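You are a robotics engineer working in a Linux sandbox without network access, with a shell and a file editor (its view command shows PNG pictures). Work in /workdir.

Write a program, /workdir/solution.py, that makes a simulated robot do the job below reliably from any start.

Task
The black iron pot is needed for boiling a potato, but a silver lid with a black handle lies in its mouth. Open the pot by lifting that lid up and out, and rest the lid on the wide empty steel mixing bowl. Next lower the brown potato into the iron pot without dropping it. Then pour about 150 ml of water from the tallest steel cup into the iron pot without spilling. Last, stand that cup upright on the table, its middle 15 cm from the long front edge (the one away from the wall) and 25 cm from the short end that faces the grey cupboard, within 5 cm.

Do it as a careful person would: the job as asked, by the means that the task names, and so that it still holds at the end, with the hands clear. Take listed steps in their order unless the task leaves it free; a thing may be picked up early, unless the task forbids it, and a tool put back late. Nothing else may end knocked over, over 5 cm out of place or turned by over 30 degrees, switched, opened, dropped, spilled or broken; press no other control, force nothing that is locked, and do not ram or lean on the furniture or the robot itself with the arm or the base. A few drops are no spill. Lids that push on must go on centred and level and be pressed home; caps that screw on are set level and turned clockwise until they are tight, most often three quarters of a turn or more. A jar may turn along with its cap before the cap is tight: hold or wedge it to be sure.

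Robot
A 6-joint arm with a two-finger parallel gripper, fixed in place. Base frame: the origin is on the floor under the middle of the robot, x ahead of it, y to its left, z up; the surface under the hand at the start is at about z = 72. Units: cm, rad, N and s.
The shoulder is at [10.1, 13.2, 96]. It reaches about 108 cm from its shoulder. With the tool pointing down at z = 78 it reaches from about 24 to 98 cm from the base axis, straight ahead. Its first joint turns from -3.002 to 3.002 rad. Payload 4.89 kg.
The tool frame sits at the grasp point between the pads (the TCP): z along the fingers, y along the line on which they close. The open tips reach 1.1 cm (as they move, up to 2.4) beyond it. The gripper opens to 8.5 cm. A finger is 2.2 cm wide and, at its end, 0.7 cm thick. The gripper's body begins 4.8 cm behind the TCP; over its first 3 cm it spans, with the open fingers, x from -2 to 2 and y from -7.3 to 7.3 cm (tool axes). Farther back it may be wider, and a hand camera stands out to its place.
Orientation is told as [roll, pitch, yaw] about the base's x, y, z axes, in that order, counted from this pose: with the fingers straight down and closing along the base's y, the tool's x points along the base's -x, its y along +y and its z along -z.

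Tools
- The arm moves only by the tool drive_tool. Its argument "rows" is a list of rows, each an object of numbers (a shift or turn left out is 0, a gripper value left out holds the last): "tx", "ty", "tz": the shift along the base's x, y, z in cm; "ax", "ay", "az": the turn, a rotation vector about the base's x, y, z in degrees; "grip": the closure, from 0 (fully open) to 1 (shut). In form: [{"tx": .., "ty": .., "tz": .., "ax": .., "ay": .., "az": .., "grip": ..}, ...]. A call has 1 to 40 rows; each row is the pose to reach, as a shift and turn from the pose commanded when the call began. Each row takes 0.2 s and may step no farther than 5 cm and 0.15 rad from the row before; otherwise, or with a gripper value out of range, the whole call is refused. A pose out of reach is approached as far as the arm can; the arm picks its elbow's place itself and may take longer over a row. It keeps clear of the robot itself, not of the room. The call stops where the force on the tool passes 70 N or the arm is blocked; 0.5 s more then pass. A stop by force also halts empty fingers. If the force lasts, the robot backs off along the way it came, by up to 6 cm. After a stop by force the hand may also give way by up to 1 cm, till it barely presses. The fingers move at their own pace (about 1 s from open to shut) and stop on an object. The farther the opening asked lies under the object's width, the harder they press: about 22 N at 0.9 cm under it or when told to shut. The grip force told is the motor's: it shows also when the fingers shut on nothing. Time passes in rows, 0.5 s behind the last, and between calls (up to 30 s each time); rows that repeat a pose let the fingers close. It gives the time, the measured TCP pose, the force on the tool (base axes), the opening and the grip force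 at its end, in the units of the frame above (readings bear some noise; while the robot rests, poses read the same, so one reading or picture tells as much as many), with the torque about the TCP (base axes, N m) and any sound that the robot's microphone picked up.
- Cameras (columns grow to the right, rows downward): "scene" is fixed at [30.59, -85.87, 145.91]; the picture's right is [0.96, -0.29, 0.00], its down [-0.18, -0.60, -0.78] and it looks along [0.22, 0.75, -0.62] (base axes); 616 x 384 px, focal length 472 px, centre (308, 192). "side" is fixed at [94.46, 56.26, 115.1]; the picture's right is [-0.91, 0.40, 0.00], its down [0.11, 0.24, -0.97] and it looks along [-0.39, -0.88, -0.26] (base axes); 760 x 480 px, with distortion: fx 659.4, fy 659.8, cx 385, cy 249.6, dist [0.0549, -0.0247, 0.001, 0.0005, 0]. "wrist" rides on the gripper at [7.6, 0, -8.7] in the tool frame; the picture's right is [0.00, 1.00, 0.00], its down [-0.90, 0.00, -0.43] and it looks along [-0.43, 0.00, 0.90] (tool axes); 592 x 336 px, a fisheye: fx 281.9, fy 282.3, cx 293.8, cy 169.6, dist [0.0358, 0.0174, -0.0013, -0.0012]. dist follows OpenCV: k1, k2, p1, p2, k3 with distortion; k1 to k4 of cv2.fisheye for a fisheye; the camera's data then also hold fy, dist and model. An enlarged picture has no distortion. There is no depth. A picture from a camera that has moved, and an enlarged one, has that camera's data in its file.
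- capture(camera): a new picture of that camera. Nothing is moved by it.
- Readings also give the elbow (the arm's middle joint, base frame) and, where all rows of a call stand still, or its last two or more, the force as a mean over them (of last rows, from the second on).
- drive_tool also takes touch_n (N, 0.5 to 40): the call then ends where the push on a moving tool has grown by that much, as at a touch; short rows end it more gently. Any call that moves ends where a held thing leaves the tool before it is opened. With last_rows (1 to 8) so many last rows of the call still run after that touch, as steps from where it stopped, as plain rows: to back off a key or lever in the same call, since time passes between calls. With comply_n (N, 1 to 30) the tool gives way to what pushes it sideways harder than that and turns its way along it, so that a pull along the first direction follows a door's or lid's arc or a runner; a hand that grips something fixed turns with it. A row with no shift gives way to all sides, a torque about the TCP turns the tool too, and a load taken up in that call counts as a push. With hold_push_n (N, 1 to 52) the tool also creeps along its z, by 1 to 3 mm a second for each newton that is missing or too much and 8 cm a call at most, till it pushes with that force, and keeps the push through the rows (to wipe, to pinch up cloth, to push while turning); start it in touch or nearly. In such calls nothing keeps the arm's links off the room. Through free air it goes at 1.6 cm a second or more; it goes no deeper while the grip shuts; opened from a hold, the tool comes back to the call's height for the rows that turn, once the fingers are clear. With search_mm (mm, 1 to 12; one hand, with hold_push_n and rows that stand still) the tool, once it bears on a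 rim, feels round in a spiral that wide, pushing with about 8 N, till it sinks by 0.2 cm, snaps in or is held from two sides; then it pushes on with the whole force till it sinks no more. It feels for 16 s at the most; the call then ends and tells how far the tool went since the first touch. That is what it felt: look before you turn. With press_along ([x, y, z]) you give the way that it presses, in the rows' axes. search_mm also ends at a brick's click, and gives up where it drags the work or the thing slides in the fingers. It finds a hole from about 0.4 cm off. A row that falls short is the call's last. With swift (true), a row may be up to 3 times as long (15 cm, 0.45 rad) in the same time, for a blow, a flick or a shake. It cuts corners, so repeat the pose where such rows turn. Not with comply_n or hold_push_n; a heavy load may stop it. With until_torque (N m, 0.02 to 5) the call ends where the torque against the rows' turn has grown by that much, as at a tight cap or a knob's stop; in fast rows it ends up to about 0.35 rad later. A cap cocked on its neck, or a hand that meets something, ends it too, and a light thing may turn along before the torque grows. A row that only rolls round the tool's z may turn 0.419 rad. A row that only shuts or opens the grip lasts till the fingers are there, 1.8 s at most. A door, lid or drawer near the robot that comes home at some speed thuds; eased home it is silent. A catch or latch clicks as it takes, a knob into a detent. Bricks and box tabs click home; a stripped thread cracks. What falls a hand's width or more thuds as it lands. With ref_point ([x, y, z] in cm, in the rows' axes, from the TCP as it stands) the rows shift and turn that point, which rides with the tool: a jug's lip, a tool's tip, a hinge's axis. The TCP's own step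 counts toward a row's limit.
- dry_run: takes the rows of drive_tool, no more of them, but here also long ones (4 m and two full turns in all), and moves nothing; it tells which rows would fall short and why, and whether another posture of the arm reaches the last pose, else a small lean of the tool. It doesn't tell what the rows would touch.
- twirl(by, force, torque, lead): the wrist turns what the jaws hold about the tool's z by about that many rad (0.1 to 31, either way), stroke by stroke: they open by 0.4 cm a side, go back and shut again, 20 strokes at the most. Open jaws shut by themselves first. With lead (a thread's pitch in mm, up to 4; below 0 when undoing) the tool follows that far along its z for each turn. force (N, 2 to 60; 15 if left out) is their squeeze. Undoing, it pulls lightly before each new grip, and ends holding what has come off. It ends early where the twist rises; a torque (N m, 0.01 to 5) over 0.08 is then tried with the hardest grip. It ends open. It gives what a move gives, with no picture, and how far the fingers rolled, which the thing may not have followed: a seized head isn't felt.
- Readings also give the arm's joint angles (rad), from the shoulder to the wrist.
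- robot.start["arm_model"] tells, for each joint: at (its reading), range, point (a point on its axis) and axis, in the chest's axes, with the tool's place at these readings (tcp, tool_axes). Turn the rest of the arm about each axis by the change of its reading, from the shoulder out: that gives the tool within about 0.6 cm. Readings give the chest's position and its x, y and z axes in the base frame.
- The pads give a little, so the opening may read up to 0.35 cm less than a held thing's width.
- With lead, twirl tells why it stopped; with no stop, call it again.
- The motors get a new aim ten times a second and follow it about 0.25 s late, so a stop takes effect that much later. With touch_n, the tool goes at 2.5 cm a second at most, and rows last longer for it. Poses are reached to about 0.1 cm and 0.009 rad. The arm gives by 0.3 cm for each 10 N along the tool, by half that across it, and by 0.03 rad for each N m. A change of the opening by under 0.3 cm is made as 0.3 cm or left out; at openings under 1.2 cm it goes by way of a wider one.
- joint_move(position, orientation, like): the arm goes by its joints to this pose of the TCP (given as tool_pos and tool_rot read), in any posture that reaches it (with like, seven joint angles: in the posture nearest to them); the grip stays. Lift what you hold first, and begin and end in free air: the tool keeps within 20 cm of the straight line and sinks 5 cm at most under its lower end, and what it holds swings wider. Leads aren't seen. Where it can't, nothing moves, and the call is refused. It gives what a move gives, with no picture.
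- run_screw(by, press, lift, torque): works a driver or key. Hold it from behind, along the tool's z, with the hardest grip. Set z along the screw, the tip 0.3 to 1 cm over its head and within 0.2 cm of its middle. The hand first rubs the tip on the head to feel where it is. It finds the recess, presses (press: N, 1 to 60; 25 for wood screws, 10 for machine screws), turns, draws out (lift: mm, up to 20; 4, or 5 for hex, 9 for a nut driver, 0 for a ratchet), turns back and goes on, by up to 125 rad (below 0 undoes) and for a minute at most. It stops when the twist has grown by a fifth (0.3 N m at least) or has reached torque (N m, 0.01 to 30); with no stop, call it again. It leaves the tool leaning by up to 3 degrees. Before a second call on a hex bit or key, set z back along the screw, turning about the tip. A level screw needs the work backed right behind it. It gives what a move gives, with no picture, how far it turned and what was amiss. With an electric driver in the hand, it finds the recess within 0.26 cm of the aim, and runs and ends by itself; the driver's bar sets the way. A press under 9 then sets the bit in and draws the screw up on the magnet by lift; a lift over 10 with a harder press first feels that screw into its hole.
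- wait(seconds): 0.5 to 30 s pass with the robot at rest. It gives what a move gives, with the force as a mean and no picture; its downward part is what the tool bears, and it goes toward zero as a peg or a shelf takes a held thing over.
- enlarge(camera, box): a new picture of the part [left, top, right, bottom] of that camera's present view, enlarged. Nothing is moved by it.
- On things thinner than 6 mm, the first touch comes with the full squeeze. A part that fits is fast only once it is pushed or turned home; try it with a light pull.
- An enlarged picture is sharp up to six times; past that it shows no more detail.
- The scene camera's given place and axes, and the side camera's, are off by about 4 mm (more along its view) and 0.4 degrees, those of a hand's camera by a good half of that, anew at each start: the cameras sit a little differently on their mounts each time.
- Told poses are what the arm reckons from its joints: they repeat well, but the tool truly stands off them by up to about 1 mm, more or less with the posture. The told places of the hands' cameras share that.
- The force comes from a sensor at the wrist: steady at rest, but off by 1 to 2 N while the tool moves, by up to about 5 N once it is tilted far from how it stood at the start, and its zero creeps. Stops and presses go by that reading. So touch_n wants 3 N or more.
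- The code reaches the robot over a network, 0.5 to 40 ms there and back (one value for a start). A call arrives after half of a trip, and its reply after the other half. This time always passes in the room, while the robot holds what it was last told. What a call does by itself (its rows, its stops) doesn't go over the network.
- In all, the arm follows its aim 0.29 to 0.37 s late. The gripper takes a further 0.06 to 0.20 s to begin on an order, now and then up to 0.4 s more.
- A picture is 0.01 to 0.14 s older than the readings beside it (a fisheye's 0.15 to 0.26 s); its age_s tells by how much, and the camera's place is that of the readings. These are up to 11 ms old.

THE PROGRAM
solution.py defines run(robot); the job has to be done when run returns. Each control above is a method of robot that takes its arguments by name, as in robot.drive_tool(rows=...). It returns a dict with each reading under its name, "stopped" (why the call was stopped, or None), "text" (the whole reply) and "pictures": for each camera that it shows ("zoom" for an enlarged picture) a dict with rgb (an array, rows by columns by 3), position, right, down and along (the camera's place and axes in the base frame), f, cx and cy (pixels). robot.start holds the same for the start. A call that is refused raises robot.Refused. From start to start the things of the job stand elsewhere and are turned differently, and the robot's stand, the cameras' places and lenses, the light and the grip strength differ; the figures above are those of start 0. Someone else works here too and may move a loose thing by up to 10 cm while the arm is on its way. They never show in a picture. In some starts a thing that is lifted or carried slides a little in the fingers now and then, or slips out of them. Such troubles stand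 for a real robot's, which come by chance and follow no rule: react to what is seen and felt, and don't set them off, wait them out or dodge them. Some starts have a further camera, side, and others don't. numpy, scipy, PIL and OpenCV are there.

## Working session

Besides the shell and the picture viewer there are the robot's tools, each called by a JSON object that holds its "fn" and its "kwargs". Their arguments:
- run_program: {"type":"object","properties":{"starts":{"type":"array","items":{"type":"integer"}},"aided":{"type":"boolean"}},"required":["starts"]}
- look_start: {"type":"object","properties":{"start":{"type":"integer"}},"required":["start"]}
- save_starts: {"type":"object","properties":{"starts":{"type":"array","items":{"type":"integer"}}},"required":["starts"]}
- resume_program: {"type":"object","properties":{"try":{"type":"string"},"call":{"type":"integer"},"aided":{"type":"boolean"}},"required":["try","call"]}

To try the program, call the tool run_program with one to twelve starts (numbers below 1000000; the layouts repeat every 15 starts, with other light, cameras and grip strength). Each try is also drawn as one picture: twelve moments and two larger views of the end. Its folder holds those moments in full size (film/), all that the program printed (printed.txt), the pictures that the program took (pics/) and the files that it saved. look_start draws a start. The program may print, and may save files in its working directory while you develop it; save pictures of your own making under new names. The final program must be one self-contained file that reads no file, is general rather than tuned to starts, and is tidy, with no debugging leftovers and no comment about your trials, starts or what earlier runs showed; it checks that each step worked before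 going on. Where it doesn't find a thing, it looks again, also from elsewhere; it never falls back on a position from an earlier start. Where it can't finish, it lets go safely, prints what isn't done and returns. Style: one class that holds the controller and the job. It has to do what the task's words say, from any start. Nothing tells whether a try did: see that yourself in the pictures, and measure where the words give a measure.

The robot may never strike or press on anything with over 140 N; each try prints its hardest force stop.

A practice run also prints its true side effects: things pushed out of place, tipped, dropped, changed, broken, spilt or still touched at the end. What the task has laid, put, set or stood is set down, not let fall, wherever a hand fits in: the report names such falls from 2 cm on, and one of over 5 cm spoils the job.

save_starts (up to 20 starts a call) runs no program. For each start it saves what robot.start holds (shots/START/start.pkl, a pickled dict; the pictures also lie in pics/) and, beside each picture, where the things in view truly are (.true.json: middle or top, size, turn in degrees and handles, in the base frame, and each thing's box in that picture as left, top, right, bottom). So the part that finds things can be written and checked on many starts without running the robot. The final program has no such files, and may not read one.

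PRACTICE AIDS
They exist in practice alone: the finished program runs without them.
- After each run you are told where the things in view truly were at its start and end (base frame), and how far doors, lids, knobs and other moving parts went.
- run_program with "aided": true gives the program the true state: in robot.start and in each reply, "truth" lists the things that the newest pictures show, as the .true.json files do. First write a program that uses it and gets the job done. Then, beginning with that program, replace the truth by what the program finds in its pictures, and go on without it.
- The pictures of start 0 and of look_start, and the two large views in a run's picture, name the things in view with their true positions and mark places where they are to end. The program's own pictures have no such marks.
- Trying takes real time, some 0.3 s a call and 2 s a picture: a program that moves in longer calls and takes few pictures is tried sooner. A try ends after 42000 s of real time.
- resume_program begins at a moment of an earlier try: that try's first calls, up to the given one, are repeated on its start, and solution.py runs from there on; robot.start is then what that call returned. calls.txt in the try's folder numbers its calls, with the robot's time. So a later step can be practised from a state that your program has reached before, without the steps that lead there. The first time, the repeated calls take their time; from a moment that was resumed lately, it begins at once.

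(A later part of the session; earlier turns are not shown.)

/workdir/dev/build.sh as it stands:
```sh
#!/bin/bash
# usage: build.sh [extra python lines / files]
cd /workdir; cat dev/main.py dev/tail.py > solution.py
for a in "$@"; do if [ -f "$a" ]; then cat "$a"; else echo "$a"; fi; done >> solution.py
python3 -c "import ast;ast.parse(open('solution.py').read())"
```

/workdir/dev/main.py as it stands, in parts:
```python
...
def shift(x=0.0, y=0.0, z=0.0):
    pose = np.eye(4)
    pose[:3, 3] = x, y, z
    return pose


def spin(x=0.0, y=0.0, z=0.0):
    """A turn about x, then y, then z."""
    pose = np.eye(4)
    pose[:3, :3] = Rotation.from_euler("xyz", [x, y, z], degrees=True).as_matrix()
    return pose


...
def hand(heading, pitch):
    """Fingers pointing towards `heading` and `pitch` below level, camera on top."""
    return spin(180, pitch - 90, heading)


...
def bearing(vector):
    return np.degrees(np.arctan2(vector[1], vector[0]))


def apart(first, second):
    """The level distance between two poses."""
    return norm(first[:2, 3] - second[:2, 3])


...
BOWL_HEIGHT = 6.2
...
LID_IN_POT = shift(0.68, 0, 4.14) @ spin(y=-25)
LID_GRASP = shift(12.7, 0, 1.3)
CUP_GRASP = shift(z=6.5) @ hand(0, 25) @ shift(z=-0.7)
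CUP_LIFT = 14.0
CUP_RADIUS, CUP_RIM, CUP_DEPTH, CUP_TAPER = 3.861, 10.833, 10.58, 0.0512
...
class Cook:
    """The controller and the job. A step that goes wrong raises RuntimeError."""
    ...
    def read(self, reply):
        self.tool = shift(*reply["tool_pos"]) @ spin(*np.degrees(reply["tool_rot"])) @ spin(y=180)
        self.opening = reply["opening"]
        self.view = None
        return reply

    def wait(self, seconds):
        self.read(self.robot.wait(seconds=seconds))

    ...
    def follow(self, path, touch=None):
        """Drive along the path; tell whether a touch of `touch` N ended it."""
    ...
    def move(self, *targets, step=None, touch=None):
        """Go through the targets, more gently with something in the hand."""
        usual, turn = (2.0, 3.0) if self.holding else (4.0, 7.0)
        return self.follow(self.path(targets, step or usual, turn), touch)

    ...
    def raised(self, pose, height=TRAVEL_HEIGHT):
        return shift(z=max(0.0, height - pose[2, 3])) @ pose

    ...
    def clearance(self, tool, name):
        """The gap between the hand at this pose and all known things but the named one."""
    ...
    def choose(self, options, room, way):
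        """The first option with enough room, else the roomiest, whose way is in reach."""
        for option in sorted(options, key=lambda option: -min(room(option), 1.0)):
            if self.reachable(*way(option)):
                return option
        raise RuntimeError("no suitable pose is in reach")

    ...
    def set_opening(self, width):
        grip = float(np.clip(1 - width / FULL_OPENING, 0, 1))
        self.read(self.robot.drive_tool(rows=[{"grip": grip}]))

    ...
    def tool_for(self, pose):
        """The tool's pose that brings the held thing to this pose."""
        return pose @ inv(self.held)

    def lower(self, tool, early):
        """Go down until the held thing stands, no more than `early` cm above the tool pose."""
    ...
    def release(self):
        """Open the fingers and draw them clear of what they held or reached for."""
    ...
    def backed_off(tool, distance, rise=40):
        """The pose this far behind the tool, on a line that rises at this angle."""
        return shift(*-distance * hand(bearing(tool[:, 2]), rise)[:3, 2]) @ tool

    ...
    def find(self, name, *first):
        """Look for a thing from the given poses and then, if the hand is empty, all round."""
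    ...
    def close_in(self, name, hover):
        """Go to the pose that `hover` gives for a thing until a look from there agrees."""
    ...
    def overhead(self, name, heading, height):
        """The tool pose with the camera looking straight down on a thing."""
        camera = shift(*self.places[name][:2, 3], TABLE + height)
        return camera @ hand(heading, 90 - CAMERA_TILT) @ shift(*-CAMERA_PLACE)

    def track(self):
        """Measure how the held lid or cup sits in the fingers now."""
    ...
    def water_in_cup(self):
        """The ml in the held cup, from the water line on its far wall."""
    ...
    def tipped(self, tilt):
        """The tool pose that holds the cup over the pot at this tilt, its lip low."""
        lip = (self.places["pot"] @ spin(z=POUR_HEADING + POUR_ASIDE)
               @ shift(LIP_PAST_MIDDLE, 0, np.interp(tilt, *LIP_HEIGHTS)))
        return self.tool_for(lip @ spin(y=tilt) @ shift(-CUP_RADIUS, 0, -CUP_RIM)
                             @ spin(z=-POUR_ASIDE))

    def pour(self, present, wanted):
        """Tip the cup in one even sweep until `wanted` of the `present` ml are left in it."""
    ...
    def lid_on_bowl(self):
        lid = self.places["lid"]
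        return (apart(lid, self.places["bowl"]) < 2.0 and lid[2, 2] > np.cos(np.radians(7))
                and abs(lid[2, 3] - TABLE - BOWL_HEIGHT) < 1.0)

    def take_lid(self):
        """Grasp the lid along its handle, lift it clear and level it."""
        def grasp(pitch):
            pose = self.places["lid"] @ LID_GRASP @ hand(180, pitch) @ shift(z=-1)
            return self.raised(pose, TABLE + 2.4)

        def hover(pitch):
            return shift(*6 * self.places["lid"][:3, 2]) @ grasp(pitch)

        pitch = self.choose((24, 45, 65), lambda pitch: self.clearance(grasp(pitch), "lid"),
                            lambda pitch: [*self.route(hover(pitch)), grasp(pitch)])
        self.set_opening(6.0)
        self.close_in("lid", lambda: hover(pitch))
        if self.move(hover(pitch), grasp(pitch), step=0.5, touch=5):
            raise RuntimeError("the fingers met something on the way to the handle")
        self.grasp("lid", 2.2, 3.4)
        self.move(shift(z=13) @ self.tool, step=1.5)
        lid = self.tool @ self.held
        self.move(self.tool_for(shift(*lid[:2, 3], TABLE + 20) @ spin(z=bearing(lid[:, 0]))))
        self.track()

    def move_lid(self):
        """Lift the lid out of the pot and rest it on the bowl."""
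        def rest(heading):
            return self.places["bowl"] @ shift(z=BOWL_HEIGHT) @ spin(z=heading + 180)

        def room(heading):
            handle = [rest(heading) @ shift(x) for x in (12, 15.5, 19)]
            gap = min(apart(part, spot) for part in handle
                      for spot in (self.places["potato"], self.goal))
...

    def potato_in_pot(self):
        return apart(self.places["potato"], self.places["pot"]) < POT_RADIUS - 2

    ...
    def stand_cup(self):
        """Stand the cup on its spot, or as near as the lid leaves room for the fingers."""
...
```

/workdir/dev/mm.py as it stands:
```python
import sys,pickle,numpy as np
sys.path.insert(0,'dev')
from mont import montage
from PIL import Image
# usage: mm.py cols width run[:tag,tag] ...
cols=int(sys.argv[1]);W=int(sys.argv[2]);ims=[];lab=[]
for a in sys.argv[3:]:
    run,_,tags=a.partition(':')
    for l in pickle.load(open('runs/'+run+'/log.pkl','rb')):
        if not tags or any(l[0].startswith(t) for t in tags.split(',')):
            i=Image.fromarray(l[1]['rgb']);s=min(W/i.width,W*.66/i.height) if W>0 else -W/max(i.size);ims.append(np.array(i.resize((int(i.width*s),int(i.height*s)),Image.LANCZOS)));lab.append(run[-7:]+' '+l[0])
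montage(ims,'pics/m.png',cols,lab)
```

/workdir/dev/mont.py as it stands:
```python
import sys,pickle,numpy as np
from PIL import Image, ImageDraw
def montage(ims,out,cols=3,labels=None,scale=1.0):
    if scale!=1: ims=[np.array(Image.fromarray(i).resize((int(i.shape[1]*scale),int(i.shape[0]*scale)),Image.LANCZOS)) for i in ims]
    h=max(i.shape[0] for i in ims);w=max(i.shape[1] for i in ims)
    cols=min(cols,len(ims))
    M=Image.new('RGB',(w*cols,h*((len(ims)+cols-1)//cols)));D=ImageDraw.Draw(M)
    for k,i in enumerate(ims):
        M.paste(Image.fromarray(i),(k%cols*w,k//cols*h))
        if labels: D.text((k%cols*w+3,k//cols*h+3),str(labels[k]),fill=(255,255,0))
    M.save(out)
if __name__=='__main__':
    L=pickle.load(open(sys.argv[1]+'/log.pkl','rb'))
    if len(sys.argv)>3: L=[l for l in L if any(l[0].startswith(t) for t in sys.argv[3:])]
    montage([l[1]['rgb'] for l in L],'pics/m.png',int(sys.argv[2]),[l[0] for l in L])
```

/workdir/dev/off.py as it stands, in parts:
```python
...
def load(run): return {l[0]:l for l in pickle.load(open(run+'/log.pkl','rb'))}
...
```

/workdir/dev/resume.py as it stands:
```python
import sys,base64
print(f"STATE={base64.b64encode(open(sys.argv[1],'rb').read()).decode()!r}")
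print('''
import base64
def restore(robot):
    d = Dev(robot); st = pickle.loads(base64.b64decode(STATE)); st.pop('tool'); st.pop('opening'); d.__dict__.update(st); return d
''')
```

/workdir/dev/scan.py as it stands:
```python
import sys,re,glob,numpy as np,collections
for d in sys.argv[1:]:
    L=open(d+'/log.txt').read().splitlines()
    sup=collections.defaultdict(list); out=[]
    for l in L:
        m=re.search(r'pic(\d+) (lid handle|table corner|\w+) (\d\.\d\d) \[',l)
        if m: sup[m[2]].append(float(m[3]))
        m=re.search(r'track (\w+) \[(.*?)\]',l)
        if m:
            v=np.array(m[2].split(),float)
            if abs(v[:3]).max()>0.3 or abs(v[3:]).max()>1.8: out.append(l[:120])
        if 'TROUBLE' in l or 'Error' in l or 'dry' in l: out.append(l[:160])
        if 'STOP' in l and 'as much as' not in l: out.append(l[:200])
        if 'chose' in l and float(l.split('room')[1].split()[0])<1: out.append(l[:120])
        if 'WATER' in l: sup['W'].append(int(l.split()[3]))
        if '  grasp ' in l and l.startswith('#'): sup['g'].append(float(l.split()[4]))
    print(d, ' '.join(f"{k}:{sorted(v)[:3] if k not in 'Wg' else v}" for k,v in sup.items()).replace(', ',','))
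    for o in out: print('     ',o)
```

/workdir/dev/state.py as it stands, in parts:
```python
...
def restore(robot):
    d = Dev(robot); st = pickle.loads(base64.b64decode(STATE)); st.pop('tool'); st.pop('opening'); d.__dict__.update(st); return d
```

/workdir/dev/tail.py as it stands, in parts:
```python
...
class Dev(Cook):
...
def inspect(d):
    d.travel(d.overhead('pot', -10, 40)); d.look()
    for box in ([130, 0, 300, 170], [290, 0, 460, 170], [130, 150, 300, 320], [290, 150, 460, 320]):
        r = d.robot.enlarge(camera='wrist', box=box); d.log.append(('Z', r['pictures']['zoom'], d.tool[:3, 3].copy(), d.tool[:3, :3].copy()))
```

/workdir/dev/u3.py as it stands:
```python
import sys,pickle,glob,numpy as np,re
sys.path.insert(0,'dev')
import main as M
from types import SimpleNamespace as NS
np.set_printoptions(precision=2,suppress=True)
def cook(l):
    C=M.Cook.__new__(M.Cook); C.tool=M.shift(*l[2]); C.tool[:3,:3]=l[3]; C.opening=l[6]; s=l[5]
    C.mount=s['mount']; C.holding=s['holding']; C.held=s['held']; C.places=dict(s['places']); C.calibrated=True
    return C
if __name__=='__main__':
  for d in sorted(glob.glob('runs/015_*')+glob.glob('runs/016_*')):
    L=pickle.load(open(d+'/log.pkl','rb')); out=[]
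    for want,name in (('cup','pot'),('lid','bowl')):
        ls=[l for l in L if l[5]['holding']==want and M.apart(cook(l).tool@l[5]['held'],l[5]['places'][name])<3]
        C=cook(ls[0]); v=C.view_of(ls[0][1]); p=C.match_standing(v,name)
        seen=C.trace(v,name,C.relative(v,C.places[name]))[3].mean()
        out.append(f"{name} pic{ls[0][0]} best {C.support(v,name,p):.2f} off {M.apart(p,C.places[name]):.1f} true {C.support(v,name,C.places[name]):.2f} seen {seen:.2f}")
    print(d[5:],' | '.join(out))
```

```bash
cd /workdir && python3 - <<'E'
s=open('dev/main.py').read()
def rep(a,b):
    global s
    assert s.count(a)==1,(a,s.count(a)); s=s.replace(a,b)
a=s.index('    def move_lid(self):'); b=s.index('    def potato_in_pot(self):')
s=s[:a]+'''    def lay_lid(self):
        """Lay the held lid on the bowl, its handle clear of the potato and the cup's spot."""
        def rest(heading):
            return self.places["bowl"] @ shift(z=BOWL_HEIGHT) @ spin(z=heading + 180)

        def above(heading, up, ahead=0, left=0):
            return self.tool_for(rest(heading) @ shift(-ahead, -left, up))

        def room(heading):
            handle = [rest(heading) @ shift(x) for x in (12, 15.5, 19)]
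            gap = min(apart(part, spot) for part in handle
                      for spot in (self.places["potato"], self.goal))
            return min(gap - 8.5, self.clearance(above(heading, 0), "lid"))

        def way(heading):
            return [above(heading, 14), above(heading, -1), self.raised(above(heading, 0))]

        heading = self.choose(LID_HEADINGS, room, way)
        self.find("bowl", above(heading, 14, 0, 17), above(heading, 18, -4, 26),
                  above(heading, 18, 6, 12), above(heading, 22, -6, -16))
        self.track()
        heading = self.choose(LID_HEADINGS, room, way)
        self.move(above(heading, 12), above(heading, 5))
        self.track()
        self.lower(above(heading, 0), early=1.2)
        self.release()

    def move_lid(self):
        """Lift the lid out of the pot and rest it on the bowl."""
        self.find("pot")
        self.close_in("pot", lambda: self.overhead("pot", 90, 42))
        self.find("lid", self.tool)
        if self.lid_on_bowl():
            return
        self.take_lid()
        self.lay_lid()
        self.find("lid", self.overhead("lid", 150, 42), self.overhead("lid", 90, 38))
        if not self.lid_on_bowl():
            raise RuntimeError("the lid does not lie level on the bowl")

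'''+s[b:]
rep("pitch = self.choose((24, 45, 65),","pitch = self.choose((24, 35, 45),")
rep("""LID_GRASP = shift(12.7, 0, 1.3)
""","""LID_GRASP = shift(12.7, 0, 1.3)
LID_HEADINGS = (52, 45, 60, 35, 70, 20, 5, 90)
""")
open('dev/main.py','w').write(s)
E
cat > dev/u6.py <<'E'
from u3 import *
# gravity torque about the closing axis
g=np.mgrid[-3.9:3.9:79j,-3.9:3.9:79j,0.25:10.83:107j].reshape(3,-1).T; g=g[np.hypot(g[:,0],g[:,1])<M.CUP_RADIUS-M.CUP_TAPER*(10.83-g[:,2])]; dv=0.1**3
for h in (6.5,5.5,5.0):
    out=[]
    for ml,t in ((252,30),(252,45),(220,52),(172,60),(100,72)):
        t=np.radians(t); up=g[:,2]*np.cos(t)-g[:,0]*np.sin(t); w=g[np.argsort(up)[:int(ml/dv)]].mean(0)
        lev=lambda x,z:(h+1.2-z)*np.sin(t)-x*np.cos(t)
        out.append((ml*lev(w[0],w[2])+100*lev(0,4.9))*9.81e-5)
    print(h,np.round(out,3))
for d in sorted(glob.glob('runs/015_*')+glob.glob('runs/022_start60[045]')):
    L=pickle.load(open(d+'/log.pkl','rb')); l=[l for l in L if l[5]['holding']=='cup'][0]; C=cook(l)
    a=M.bearing(C.places['cup'][:2,3]-M.BASE_AXIS); o=[]
    for h,p in ((6.5,25),(5.5,25),(5.5,28),(5.2,28)):
        G=M.shift(z=h)@M.hand(0,p)@M.shift(z=-0.7)
        o.append(str(np.round([min(C.clearance(C.backed_off(M.shift(*C.places['cup'][:3,3])@M.spin(z=a+k)@G,b),'cup') for b in (0,8)) for k in (0,-10,10,-20,-35)],1)))
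    print(int(d[-3:])%15,' '.join(o))
E
python3 dev/u6.py
```

```text
6.5 [0.06 0.08 0.08 0.07 0.06]
5.5 [0.04 0.05 0.06 0.05 0.04]
5.0 [0.03 0.04 0.04 0.04 0.03]
1 [3.5 3.1 2.3 2.3 2.1] [2.8 2.1 1.4 1.5 1.3] [3.6 3.3 2.3 2.4 2.3] [3.4 3.1 2.1 2.2 2. ]
2 [4.  3.  3.1 2.2 2.3] [3.1 2.  2.3 1.4 1.5] [4.2 3.1 3.2 2.4 2.5] [3.9 2.9 2.9 2.1 2.3]
3 [4.5 3.1 4.  2.3 2.2] [3.7 2.2 3.1 1.6 1.4] [4.7 3.4 4.3 2.5 2.3] [4.5 3.1 4.  2.3 2.1]
6 [4.9 3.3 4.  2.5 2.1] [4.1 2.3 3.1 1.7 1.3] [5.1 3.5 4.3 2.6 2.2] [4.9 3.3 4.  2.4 2. ]
7 [2.6 3.4 1.8 2.5 2.1] [1.7 2.5 0.8 1.8 1.2] [2.6 3.7 1.7 2.7 2.2] [2.4 3.4 1.4 2.5 2. ]
8 [2.8 3.9 2.4 2.9 2.1] [2.  3.1 1.5 2.  1.3] [2.9 4.1 2.5 3.1 2.2] [2.7 3.9 2.3 2.9 2. ]
9 [3.  3.1 1.8 2.3 2.2] [2.2 2.2 0.9 1.6 1.3] [3.  3.4 1.8 2.5 2.3] [2.8 3.1 1.5 2.3 2.1]
10 [4.2 3.7 2.5 3.1 3.1] [3.5 2.8 1.7 2.1 2.1] [4.2 4.  2.6 3.3 3.3] [4.  3.7 2.3 3.  3. ]
11 [2.  3.3 1.6 2.6 2.1] [1.1 2.5 0.6 1.8 1.3] [1.9 3.3 1.5 2.7 2.2] [1.7 3.1 1.2 2.5 2. ]
12 [5.2 3.4 3.7 2.5 2.1] [4.4 2.5 2.8 1.8 1.3] [5.4 3.7 4.  2.7 2.2] [5.2 3.4 3.7 2.5 2. ]
13 [3.4 3.1 2.1 2.3 2.1] [2.6 2.2 1.2 1.6 1.3] [3.4 3.4 2.1 2.5 2.3] [3.2 3.1 1.9 2.3 2.1]
14 [4.  3.4 2.6 2.5 2. ] [3.3 2.5 1.7 1.8 1.2] [4.  3.7 2.6 2.7 2.2] [3.8 3.4 2.4 2.5 1.9]
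0 [0.7 1.7 0.3 2.3 2.1] [-0.1  0.9 -0.6  1.5  1.3] [0.6 1.6 0.1 2.5 2.3] [ 0.3  1.4 -0.2  2.2  2.1]
4 [3.9 3.1 2.7 2.3 2.1] [3.1 2.2 1.9 1.6 1.3] [4.  3.4 2.9 2.5 2.3] [3.8 3.1 2.6 2.3 2.1]
5 [4.5 3.1 6.1 2.3 2.1] [3.7 2.2 5.3 1.5 1.3] [4.7 3.4 6.4 2.5 2.3] [4.5 3.1 6.2 2.2 2.1]
```

```bash
cd /workdir && sed -i 's/^CUP_GRASP = shift(z=6.5) @ hand(0, 25)/CUP_GRASP = shift(z=5.2) @ hand(0, 28)/' dev/main.py && grep -n "^CUP_" dev/main.py && sed -i 's/^CUP_BALLS = .*/CUP_BALLS = np.array([(0, 0, 0.7, 4.1), (4.0, 0, -1.4, 4.3), (-2.2, 0, 1.9, 3.8)])/' dev/main.py && dev/build.sh 'POURING=True'
```

```text
108:CUP_GRASP = shift(z=5.2) @ hand(0, 28) @ shift(z=-0.7)
109:CUP_LIFT = 14.0
110:CUP_RADIUS, CUP_RIM, CUP_DEPTH, CUP_TAPER = 3.861, 10.833, 10.58, 0.0512
145:CUP_BALLS = np.array([(0, 0, 0.7, 4.2), (-3.6, 0, 2.4, 4.0)])
```

{"fn": "run_program", "kwargs": {"starts": [4404,4,0,5], "aided": true}}

```text
start 4404: the program ran to its end; ended at 205 s after 134 calls; force stops 0; side effects: none; picture: runs/026_start4404/film.png
truly, at the start (base frame, cm): small cooker lid middle [65.8, -11.1, 80.4], turned -90.0 degrees; steel mixing bowl middle [60.5, -33.9, 75.1], turned 48.0 degrees; potato middle [43.1, -11.6, 74.6], turned -87.0 degrees; black iron pot middle [65.8, -6.5, 76.4], turned -90.0 degrees; steel water cup middle [86.0, -31.0, 77.6], turned -90.0 degrees; cooking table top [58.5, 13.4, 72.0], turned -90.0 degrees; soya chunk middle [61.3, 9.0, 72.9], turned -148.0 degrees; soya chunk middle [63.9, 9.6, 72.8], turned 108.0 degrees; open soya chunk packet middle [63.5, 10.4, 73.4]; soya chunk middle [65.7, 9.8, 72.9], turned 11.0 degrees; soya chunk middle [61.9, 11.8, 72.8], turned -171.0 degrees; soya chunk middle [63.9, 11.7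, 72.7], turned 52.0 degrees
truly, at the end (base frame, cm): small cooker lid middle [57.0, -38.2, 80.4], turned -128.0 degrees; steel mixing bowl middle [60.5, -33.9, 75.1], turned 48.0 degrees; potato middle [64.7, -7.2, 75.0], turned -34.0 degrees; black iron pot middle [65.8, -6.5, 76.4], turned -90.0 degrees; steel water cup middle [38.1, -36.0, 77.6], turned -155.0 degrees; steel teaspoon middle [62.8, -49.4, 72.2], turned -165.0 degrees; scrubbing brush middle [61.0, -56.0, 73.7], turned -10.0 degrees
truly, parts that move: lighter plunger slides from 0 (shut) to 12 (open) mm: -0 at the start, -0 to -0 on the way, -0 at the end; socket switch turns from -10 (shut) to 10 (open) degrees: 10 at the start, 10 to 10 on the way, 10 at the end
The job is done: about 148 of the cup's 252 ml were poured.

start 4: the program ran to its end; ended at 208 s after 137 calls; force stops 0; side effects: none; picture: runs/026_start4/film.png
truly, at the start (base frame, cm): small cooker lid middle [65.8, -11.1, 80.4], turned -90.0 degrees; steel mixing bowl middle [57.3, -31.7, 75.1], turned 177.0 degrees; potato middle [26.4, -26.8, 74.6], turned 77.0 degrees; black iron pot middle [65.8, -6.5, 76.4], turned -90.0 degrees; steel water cup middle [86.0, -31.0, 77.6], turned -90.0 degrees; cooking table top [58.5, 13.4, 72.0], turned -90.0 degrees; steel teaspoon middle [62.8, -49.4, 72.2], turned -165.0 degrees
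truly, at the end (base frame, cm): small cooker lid middle [54.0, -36.0, 80.4], turned -128.0 degrees; steel mixing bowl middle [57.3, -31.7, 75.1], turned 177.0 degrees; potato middle [65.4, -7.4, 75.0], turned 146.0 degrees; black iron pot middle [65.8, -6.5, 76.4], turned -90.0 degrees; steel water cup middle [38.1, -36.0, 77.6], turned -154.0 degrees; cooking table top [58.5, 13.4, 72.0], turned -90.0 degrees; steel teaspoon middle [62.8, -49.4, 72.2], turned -165.0 degrees; scrubbing brush middle [61.0, -56.0, 73.7], turned -10.0 degrees
truly, parts that move: lighter plunger slides from 0 (shut) to 12 (open) mm: -0 at the start, -0 to -0 on the way, -0 at the end; socket switch turns from -10 (shut) to 10 (open) degrees: 10 at the start, 10 to 10 on the way, 10 at the end
The job is done: about 151 of the cup's 192 ml were poured.

start 0: the program ran to its end; ended at 205 s after 138 calls; force stops 0; side effects: none; picture: runs/026_start0/film.png
truly, at the start (base frame, cm): small cooker lid middle [65.8, -11.1, 80.4], turned -90.0 degrees; steel mixing bowl middle [63.4, -29.7, 75.1], turned -2.0 degrees; potato middle [41.7, -38.3, 74.6], turned 91.0 degrees; black iron pot middle [65.8, -6.5, 76.4], turned -90.0 degrees; steel water cup middle [86.0, -31.0, 77.6], turned -90.0 degrees; cooking table top [58.5, 13.4, 72.0], turned -90.0 degrees; soya chunk middle [61.3, 9.1, 72.9], turned -148.0 degrees; open soya chunk packet middle [63.5, 10.4, 73.4]; soya chunk middle [63.9, 9.6, 72.8], turned 108.0 degrees; soya chunk middle [59.7, 9.9, 72.7], turned -88.0 degrees; soya chunk middle [65.7, 9.8, 72.9], turned 11.0 degrees; soya chunk middle [61.9, 11.8, 72.8], turned -171.0 degrees; soya chunk middle [63.9, 11.7, 72.7], turned 52.0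 degrees; blue jar lid middle [64.8, 26.1, 83.8], turned -90.0 degrees; soya chunk middle [68.8, 10.5, 73.0], turned -77.0 degrees; soya chunk middle [67.1, 11.5, 72.8], turned -47.0 degrees
truly, at the end (base frame, cm): small cooker lid middle [59.9, -34.0, 80.4], turned -127.0 degrees; steel mixing bowl middle [63.4, -29.7, 75.1], turned -2.0 degrees; potato middle [65.2, -7.3, 75.0], turned 147.0 degrees; black iron pot middle [65.8, -6.5, 76.4], turned -90.0 degrees; steel water cup middle [38.0, -36.2, 77.6], turned -144.0 degrees; steel teaspoon middle [62.8, -49.4, 72.2], turned -165.0 degrees; scrubbing brush middle [61.0, -56.0, 73.7], turned -10.0 degrees
truly, parts that move: lighter plunger slides from 0 (shut) to 12 (open) mm: -0 at the start, -0 to -0 on the way, -0 at the end; socket switch turns from -10 (shut) to 10 (open) degrees: 10 at the start, 10 to 10 on the way, 10 at the end; power key slides from 0 (shut) to 2 (open) mm: -0 at the start, -0 to -0 on the way, -0 at the end
The job is done: about 149 of the cup's 247 ml were poured.

start 5: the program ran to its end; ended at 206 s after 138 calls; force stops 0; side effects: none; picture: runs/026_start5/film.png
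truly, at the start (base frame, cm): small cooker lid middle [65.8, -11.1, 80.4], turned -90.0 degrees; steel mixing bowl middle [51.1, -35.8, 75.1], turned -177.0 degrees; potato middle [28.3, -30.3, 74.6], turned -139.0 degrees; black iron pot middle [65.8, -6.5, 76.4], turned -90.0 degrees; steel water cup middle [86.0, -31.0, 77.6], turned -90.0 degrees; cooking table top [58.5, 13.4, 72.0], turned -90.0 degrees; soya chunk middle [61.3, 9.1, 72.9], turned -148.0 degrees; open soya chunk packet middle [63.5, 10.4, 73.4]; soya chunk middle [63.9, 9.6, 72.8], turned 108.0 degrees; soya chunk middle [61.9, 11.8, 72.8], turned -171.0 degrees; soya chunk middle [65.7, 9.8, 72.9], turned 11.0 degrees; soya chunk middle [63.9, 11.7, 72.7], turned 52.0 degrees; soya chunk middle [67.1, 11.5, 72.8], turned -47.0 degrees; soya chunk middle [68.8, 10.5, 73.0], turned -77.0 degrees
truly, at the end (base frame, cm): small cooker lid middle [47.7, -40.0, 80.4], turned -128.0 degrees; steel mixing bowl middle [51.1, -35.8, 75.1], turned -177.0 degrees; potato middle [65.4, -7.3, 75.0], turned 147.0 degrees; black iron pot middle [65.8, -6.5, 76.4], turned -90.0 degrees; steel water cup middle [36.0, -36.0, 77.6], turned -139.0 degrees; steel teaspoon middle [62.8, -49.4, 72.2], turned -165.0 degrees
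truly, parts that move: lighter plunger slides from 0 (shut) to 12 (open) mm: -0 at the start, -0 to -0 on the way, -0 at the end; socket switch turns from -10 (shut) to 10 (open) degrees: 10 at the start, 10 to 10 on the way, 10 at the end
The job is done: about 151 of the cup's 233 ml were poured.
```

```bash
cd /workdir; python3 dev/scan.py runs/026_*; grep -h "track cup" runs/026_start4404/log.txt | cut -c1-100; python3 - <<'E'
import pickle
for r in ('026_start4404','026_start4'):
    L=pickle.load(open(f'runs/{r}/log.pkl','rb')); print([l[0] for l in L if l[5]['holding']=='cup'])
E
python3 dev/mm.py 3 592 026_start4404:21,22,25 026_start4:22,26,27
```

```text
runs/026_start0 bowl:[0.77,0.81,0.81] table corner:[0.86] potato:[0.88,0.91,0.92] pot:[0.37,0.59,0.62] lid:[0.68,0.72,0.76] lid handle:[0.66,0.72,0.77] g:[2.79,6.57,7.53] cup:[0.64,0.69,0.8] W:[247,97]
runs/026_start4 bowl:[0.84,0.86,0.89] table corner:[0.83] potato:[0.89,0.91,0.91] pot:[0.32,0.58,0.62] lid:[0.67,0.74,0.75] lid handle:[0.66,0.79,0.82] g:[2.79,6.59,7.39] cup:[0.55,0.69,0.7] W:[192,42]
runs/026_start4404 bowl:[0.81,0.84,0.86] table corner:[0.85] potato:[0.75,0.88,0.9] pot:[0.46,0.62,0.64] lid:[0.7,0.7,0.75] lid handle:[0.61,0.72,0.8] g:[2.79,6.59,7.39] cup:[0.57,0.68,0.74] W:[252,103]
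runs/026_start5 bowl:[0.86,0.88,0.88] table corner:[0.83] potato:[0.88,0.89,0.9] pot:[0.35,0.61,0.65] lid:[0.73,0.73,0.81] lid handle:[0.8,0.82,0.85] g:[2.81,6.55,7.41] cup:[0.58,0.65,0.76] W:[233,82]
#105 t147.9   track cup [-0.    0.02 -0.04  0.06 -0.39  0.06] open 7.39
#110 t156.5   track cup [-0.01  0.01 -0.01  0.02 -0.28  0.  ] open 7.39
#113 t162.1   track cup [-0.04 -0.07  0.    0.05  0.22  0.1 ] open 7.39
#118 t176.9   track cup [0.04 0.04 0.02 0.02 0.06 0.04] open 7.39
#121 t179.2   track cup [-0.03  0.   -0.01 -0.02  0.02 -0.05] open 7.39
#125 t189.1   track cup [ 0.06  0.03  0.04 -0.14  0.15 -0.31] open 7.39
['21', '22', '23', '24', '25', '26']
['22', '23', '24', '25', '26', '27']
```

View /workdir/pics/m.png

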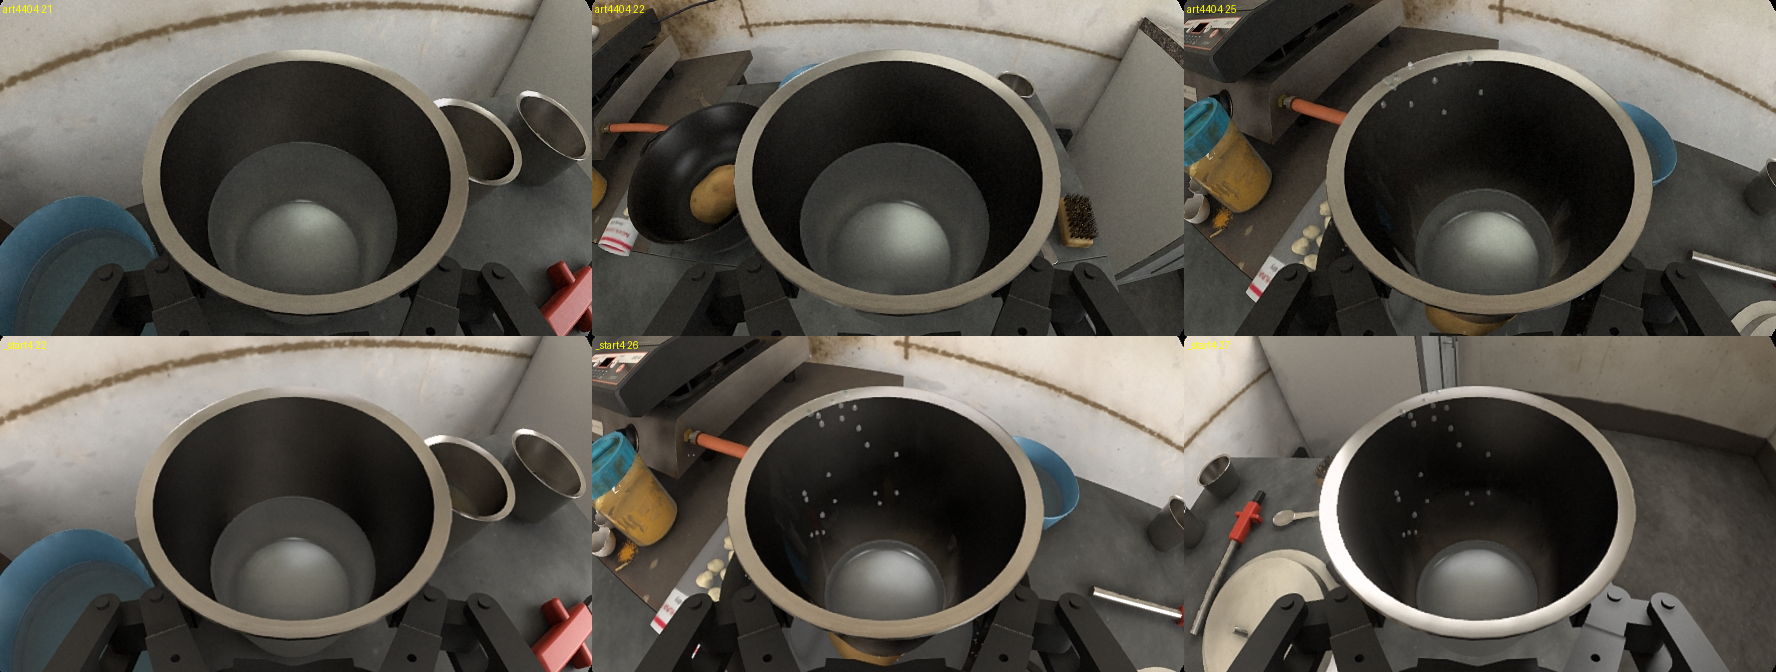

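```bash
cd /workdir && ls runs/026_start4404/*.pkl; python3 dev/resume.py runs/026_start4404/state113.pkl > dev/state.py; cat > dev/exp.py <<'E'
POURING=True
def run(robot):
    d = restore(robot)
    def weigh():
        out=[]
        for _ in range(4): d.wait(3); out.append(d.robot.last['contact_force'][2])
        print(d.robot.t, out, d.robot.last['text'][:0])
    try:
        home=d.tipped(0); d.move(home); weigh()
        d.follow([d.tipped(t) for t in np.r_[np.arange(0,31,3),np.arange(30,-1,-5)]]); weigh()
        Cook.pour(d, d.fill, d.fill-150); weigh()
        d.track(); print('left', d.water_in_cup(), 'of', d.fill)
        d.stand_cup(); inspect(d)
    finally: pickle.dump(d.log, open('log.pkl', 'wb'))
E
dev/build.sh dev/state.py dev/exp.py
```

```text
runs/026_start4404/log.pkl
runs/026_start4404/state113.pkl
```

{"fn": "resume_program", "kwargs": {"try": "026_start4404", "call": 113}}

```text
start 4404: the program ran to its end; ended at 254 s after 39 calls; force stops 0; side effects: none; picture: runs/027_start4404/film.png
truly, at the start (base frame, cm): small cooker lid middle [65.8, -11.1, 80.4], turned -90.0 degrees; steel mixing bowl middle [60.5, -33.9, 75.1], turned 48.0 degrees; potato middle [43.1, -11.6, 74.6], turned -87.0 degrees; black iron pot middle [65.8, -6.5, 76.4], turned -90.0 degrees; steel water cup middle [86.0, -31.0, 77.6], turned -90.0 degrees; cooking table top [58.5, 13.4, 72.0], turned -90.0 degrees; soya chunk middle [61.3, 9.0, 72.9], turned -148.0 degrees; soya chunk middle [63.9, 9.6, 72.8], turned 108.0 degrees; open soya chunk packet middle [63.5, 10.4, 73.4]; soya chunk middle [65.7, 9.8, 72.9], turned 11.0 degrees; soya chunk middle [61.9, 11.8, 72.8], turned -171.0 degrees; soya chunk middle [63.9, 11.7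, 72.7], turned 52.0 degrees
truly, at the end (base frame, cm): small cooker lid middle [57.0, -38.2, 80.4], turned -128.0 degrees; steel mixing bowl middle [60.5, -33.9, 75.1], turned 48.0 degrees; potato middle [64.7, -7.2, 75.0], turned -34.0 degrees; black iron pot middle [65.8, -6.5, 76.4], turned -90.0 degrees; steel water cup middle [38.1, -36.0, 77.6], turned -155.0 degrees; soya chunk middle [61.2, 9.1, 72.9], turned -144.0 degrees; open soya chunk packet middle [63.5, 10.4, 73.4]; soya chunk middle [63.9, 9.5, 72.8], turned 101.0 degrees; soya chunk middle [65.7, 9.8, 72.9], turned 14.0 degrees; soya chunk middle [68.8, 10.4, 73.0], turned -78.0 degrees; soya chunk middle [61.9, 11.8, 72.8], turned -174.0 degrees; soya chunk middle [63.9, 11.7, 72.7], turned 54.0 degrees; soya chunk middle [67.1, 11.5, 72.8], turned -47.0 degrees; blue jar lid middle [64.8, 26.1, 83.8], turned -90.0 degrees; bowl of soapy water middle [86.0, -18.0, 74.3], turned -90.0 degrees; gas hose middle [75.2, 5.3, 65.1]
truly, parts that move: lighter plunger slides from 0 (shut) to 12 (open) mm: -0 at the start, -0 to -0 on the way, -0 at the end
177.1 [-3.5, -3.4, -3.4, -3.3] 
195.4 [-3.4, -3.6, -3.5, -3.7] 
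223.0 [-2.6, -2.5, -2.5, -2.7] 
left 103.42562731263374 of 251.65439738811574
```

```bash
cd /workdir; grep -n "grasp cup\|STOP" runs/026_start4404/log.txt | cut -c1-90; cat > dev/exp.py <<'E'
POURING=True
def run(robot):
    d = Dev(robot); home=d.tool.copy(); out=[]
    def f(): d.wait(0.6); d.wait(1.5); return d.robot.last['contact_force'][2]
    for k in range(7):
        d.set_opening(8.5); a=f()
        d.set_opening(0); d.move(shift(z=1.5)@home, step=0.5); b=f()
        d.move(shift(z=0.1)@home, step=0.3); out+=[a,b]
    d.set_opening(8.5); out.append(f()); out=np.array(out)
    w=(out[0:-2:2]+out[2::2])/2-out[1::2]; print(out, w, w.mean(), w.std()/np.sqrt(6))
E
dev/build.sh dev/exp.py
```

```text
31:#50 t67.7 drive_tool STOP stopped in row 10: the force on the tool changed by as much a
41:#79 t116.2 drive_tool STOP stopped in row 14: the force on the tool changed by as much 
49:#103 t146.9   grasp cup 7.39 21.8 [-5.0, -0.9, 0.2]
68:#128 t197.8 drive_tool STOP stopped in row 10: the force on the tool changed by as much
```

{"fn": "resume_program", "kwargs": {"try": "026_start4404", "call": 103}}

```text
start 4404: the program ran to its end; ended at 238 s after 59 calls; force stops 0; side effects: none; picture: runs/028_start4404/film.png
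truly, at the start (base frame, cm): small cooker lid middle [65.8, -11.1, 80.4], turned -90.0 degrees; steel mixing bowl middle [60.5, -33.9, 75.1], turned 48.0 degrees; potato middle [43.1, -11.6, 74.6], turned -87.0 degrees; black iron pot middle [65.8, -6.5, 76.4], turned -90.0 degrees; steel water cup middle [86.0, -31.0, 77.6], turned -90.0 degrees; cooking table top [58.5, 13.4, 72.0], turned -90.0 degrees; soya chunk middle [61.3, 9.0, 72.9], turned -148.0 degrees; soya chunk middle [63.9, 9.6, 72.8], turned 108.0 degrees; open soya chunk packet middle [63.5, 10.4, 73.4]; soya chunk middle [65.7, 9.8, 72.9], turned 11.0 degrees; soya chunk middle [61.9, 11.8, 72.8], turned -171.0 degrees; soya chunk middle [63.9, 11.7, 72.7], turned 52.0 degrees
truly, at the end (base frame, cm): small cooker lid middle [57.0, -38.2, 80.4], turned -128.0 degrees; steel mixing bowl middle [60.5, -33.9, 75.1], turned 48.0 degrees; potato middle [64.7, -7.2, 75.0], turned -34.0 degrees; black iron pot middle [65.8, -6.5, 76.4], turned -90.0 degrees; steel water cup middle [86.1, -31.1, 77.6], turned -92.0 degrees; small oil cup middle [87.0, -42.0, 75.1], turned -90.0 degrees; bowl of soapy water middle [86.0, -18.0, 74.3], turned -90.0 degrees; gas lighter middle [75.0, -38.8, 72.9], turned -90.0 degrees; steel rice cup middle [86.0, -53.0, 74.6], turned -90.0 degrees; lighter plunger middle [75.0, -50.8, 72.9], slid to -0.0 (shut 0.0, open 1.2); steel teaspoon middle [62.8, -49.4, 72.2], turned -165.0 degrees; scrubbing brush middle [61.0, -56.0, 73.7], turned -10.0 degrees; cooktop cord middle [106.8, -5.0, 92.2]; steel turner middle [87.1, 6.3, 72.1], turned 51.0 degrees
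truly, parts that move: lighter plunger slides from 0 (shut) to 12 (open) mm: -0 at the start, -0 to -0 on the way, -0 at the end
[ 0.2 -4.3 -0.1 -3.6 -0.2 -3.4  0.4 -3.4  0.1 -3.4  0.1 -3.8  0.6 -3.4  0.4] [4.35 3.45 3.5  3.65 3.5  4.15 3.9 ] 3.7857142857142856 0.13439205515876265
```

{"fn": "resume_program", "kwargs": {"try": "026_start4404", "call": 128}}

```text
start 4404: the program ran to its end; ended at 289 s after 59 calls; force stops 0; side effects: none; picture: runs/029_start4404/film.png
truly, at the start (base frame, cm): small cooker lid middle [65.8, -11.1, 80.4], turned -90.0 degrees; steel mixing bowl middle [60.5, -33.9, 75.1], turned 48.0 degrees; potato middle [43.1, -11.6, 74.6], turned -87.0 degrees; black iron pot middle [65.8, -6.5, 76.4], turned -90.0 degrees; steel water cup middle [86.0, -31.0, 77.6], turned -90.0 degrees; cooking table top [58.5, 13.4, 72.0], turned -90.0 degrees; soya chunk middle [61.3, 9.0, 72.9], turned -148.0 degrees; soya chunk middle [63.9, 9.6, 72.8], turned 108.0 degrees; open soya chunk packet middle [63.5, 10.4, 73.4]; soya chunk middle [65.7, 9.8, 72.9], turned 11.0 degrees; soya chunk middle [61.9, 11.8, 72.8], turned -171.0 degrees; soya chunk middle [63.9, 11.7, 72.7], turned 52.0 degrees
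truly, at the end (base frame, cm): small cooker lid middle [57.0, -38.2, 80.4], turned -128.0 degrees; steel mixing bowl middle [60.5, -33.9, 75.1], turned 48.0 degrees; potato middle [64.7, -7.2, 75.0], turned -34.0 degrees; black iron pot middle [65.8, -6.5, 76.4], turned -90.0 degrees; steel water cup middle [38.1, -35.9, 77.6], turned -157.0 degrees; steel teaspoon middle [62.8, -49.4, 72.2], turned -165.0 degrees; scrubbing brush middle [61.0, -56.0, 73.7], turned -10.0 degrees; gas lighter middle [75.0, -38.8, 72.9], turned -90.0 degrees; lighter plunger middle [75.0, -50.8, 72.9], slid to -0.0 (shut 0.0, open 1.2)
truly, parts that move: lighter plunger slides from 0 (shut) to 12 (open) mm: -0 at the start, -0 to -0 on the way, -0 at the end
[3.8 0.5 3.3 0.3 3.3 0.7 3.7 0.3 2.9 0.7 3.2 1.2 3.3 1.  2.9] [3.05 3.   2.8  3.   2.35 2.05 2.1 ] 2.6214285714285714 0.16720999872456613
```

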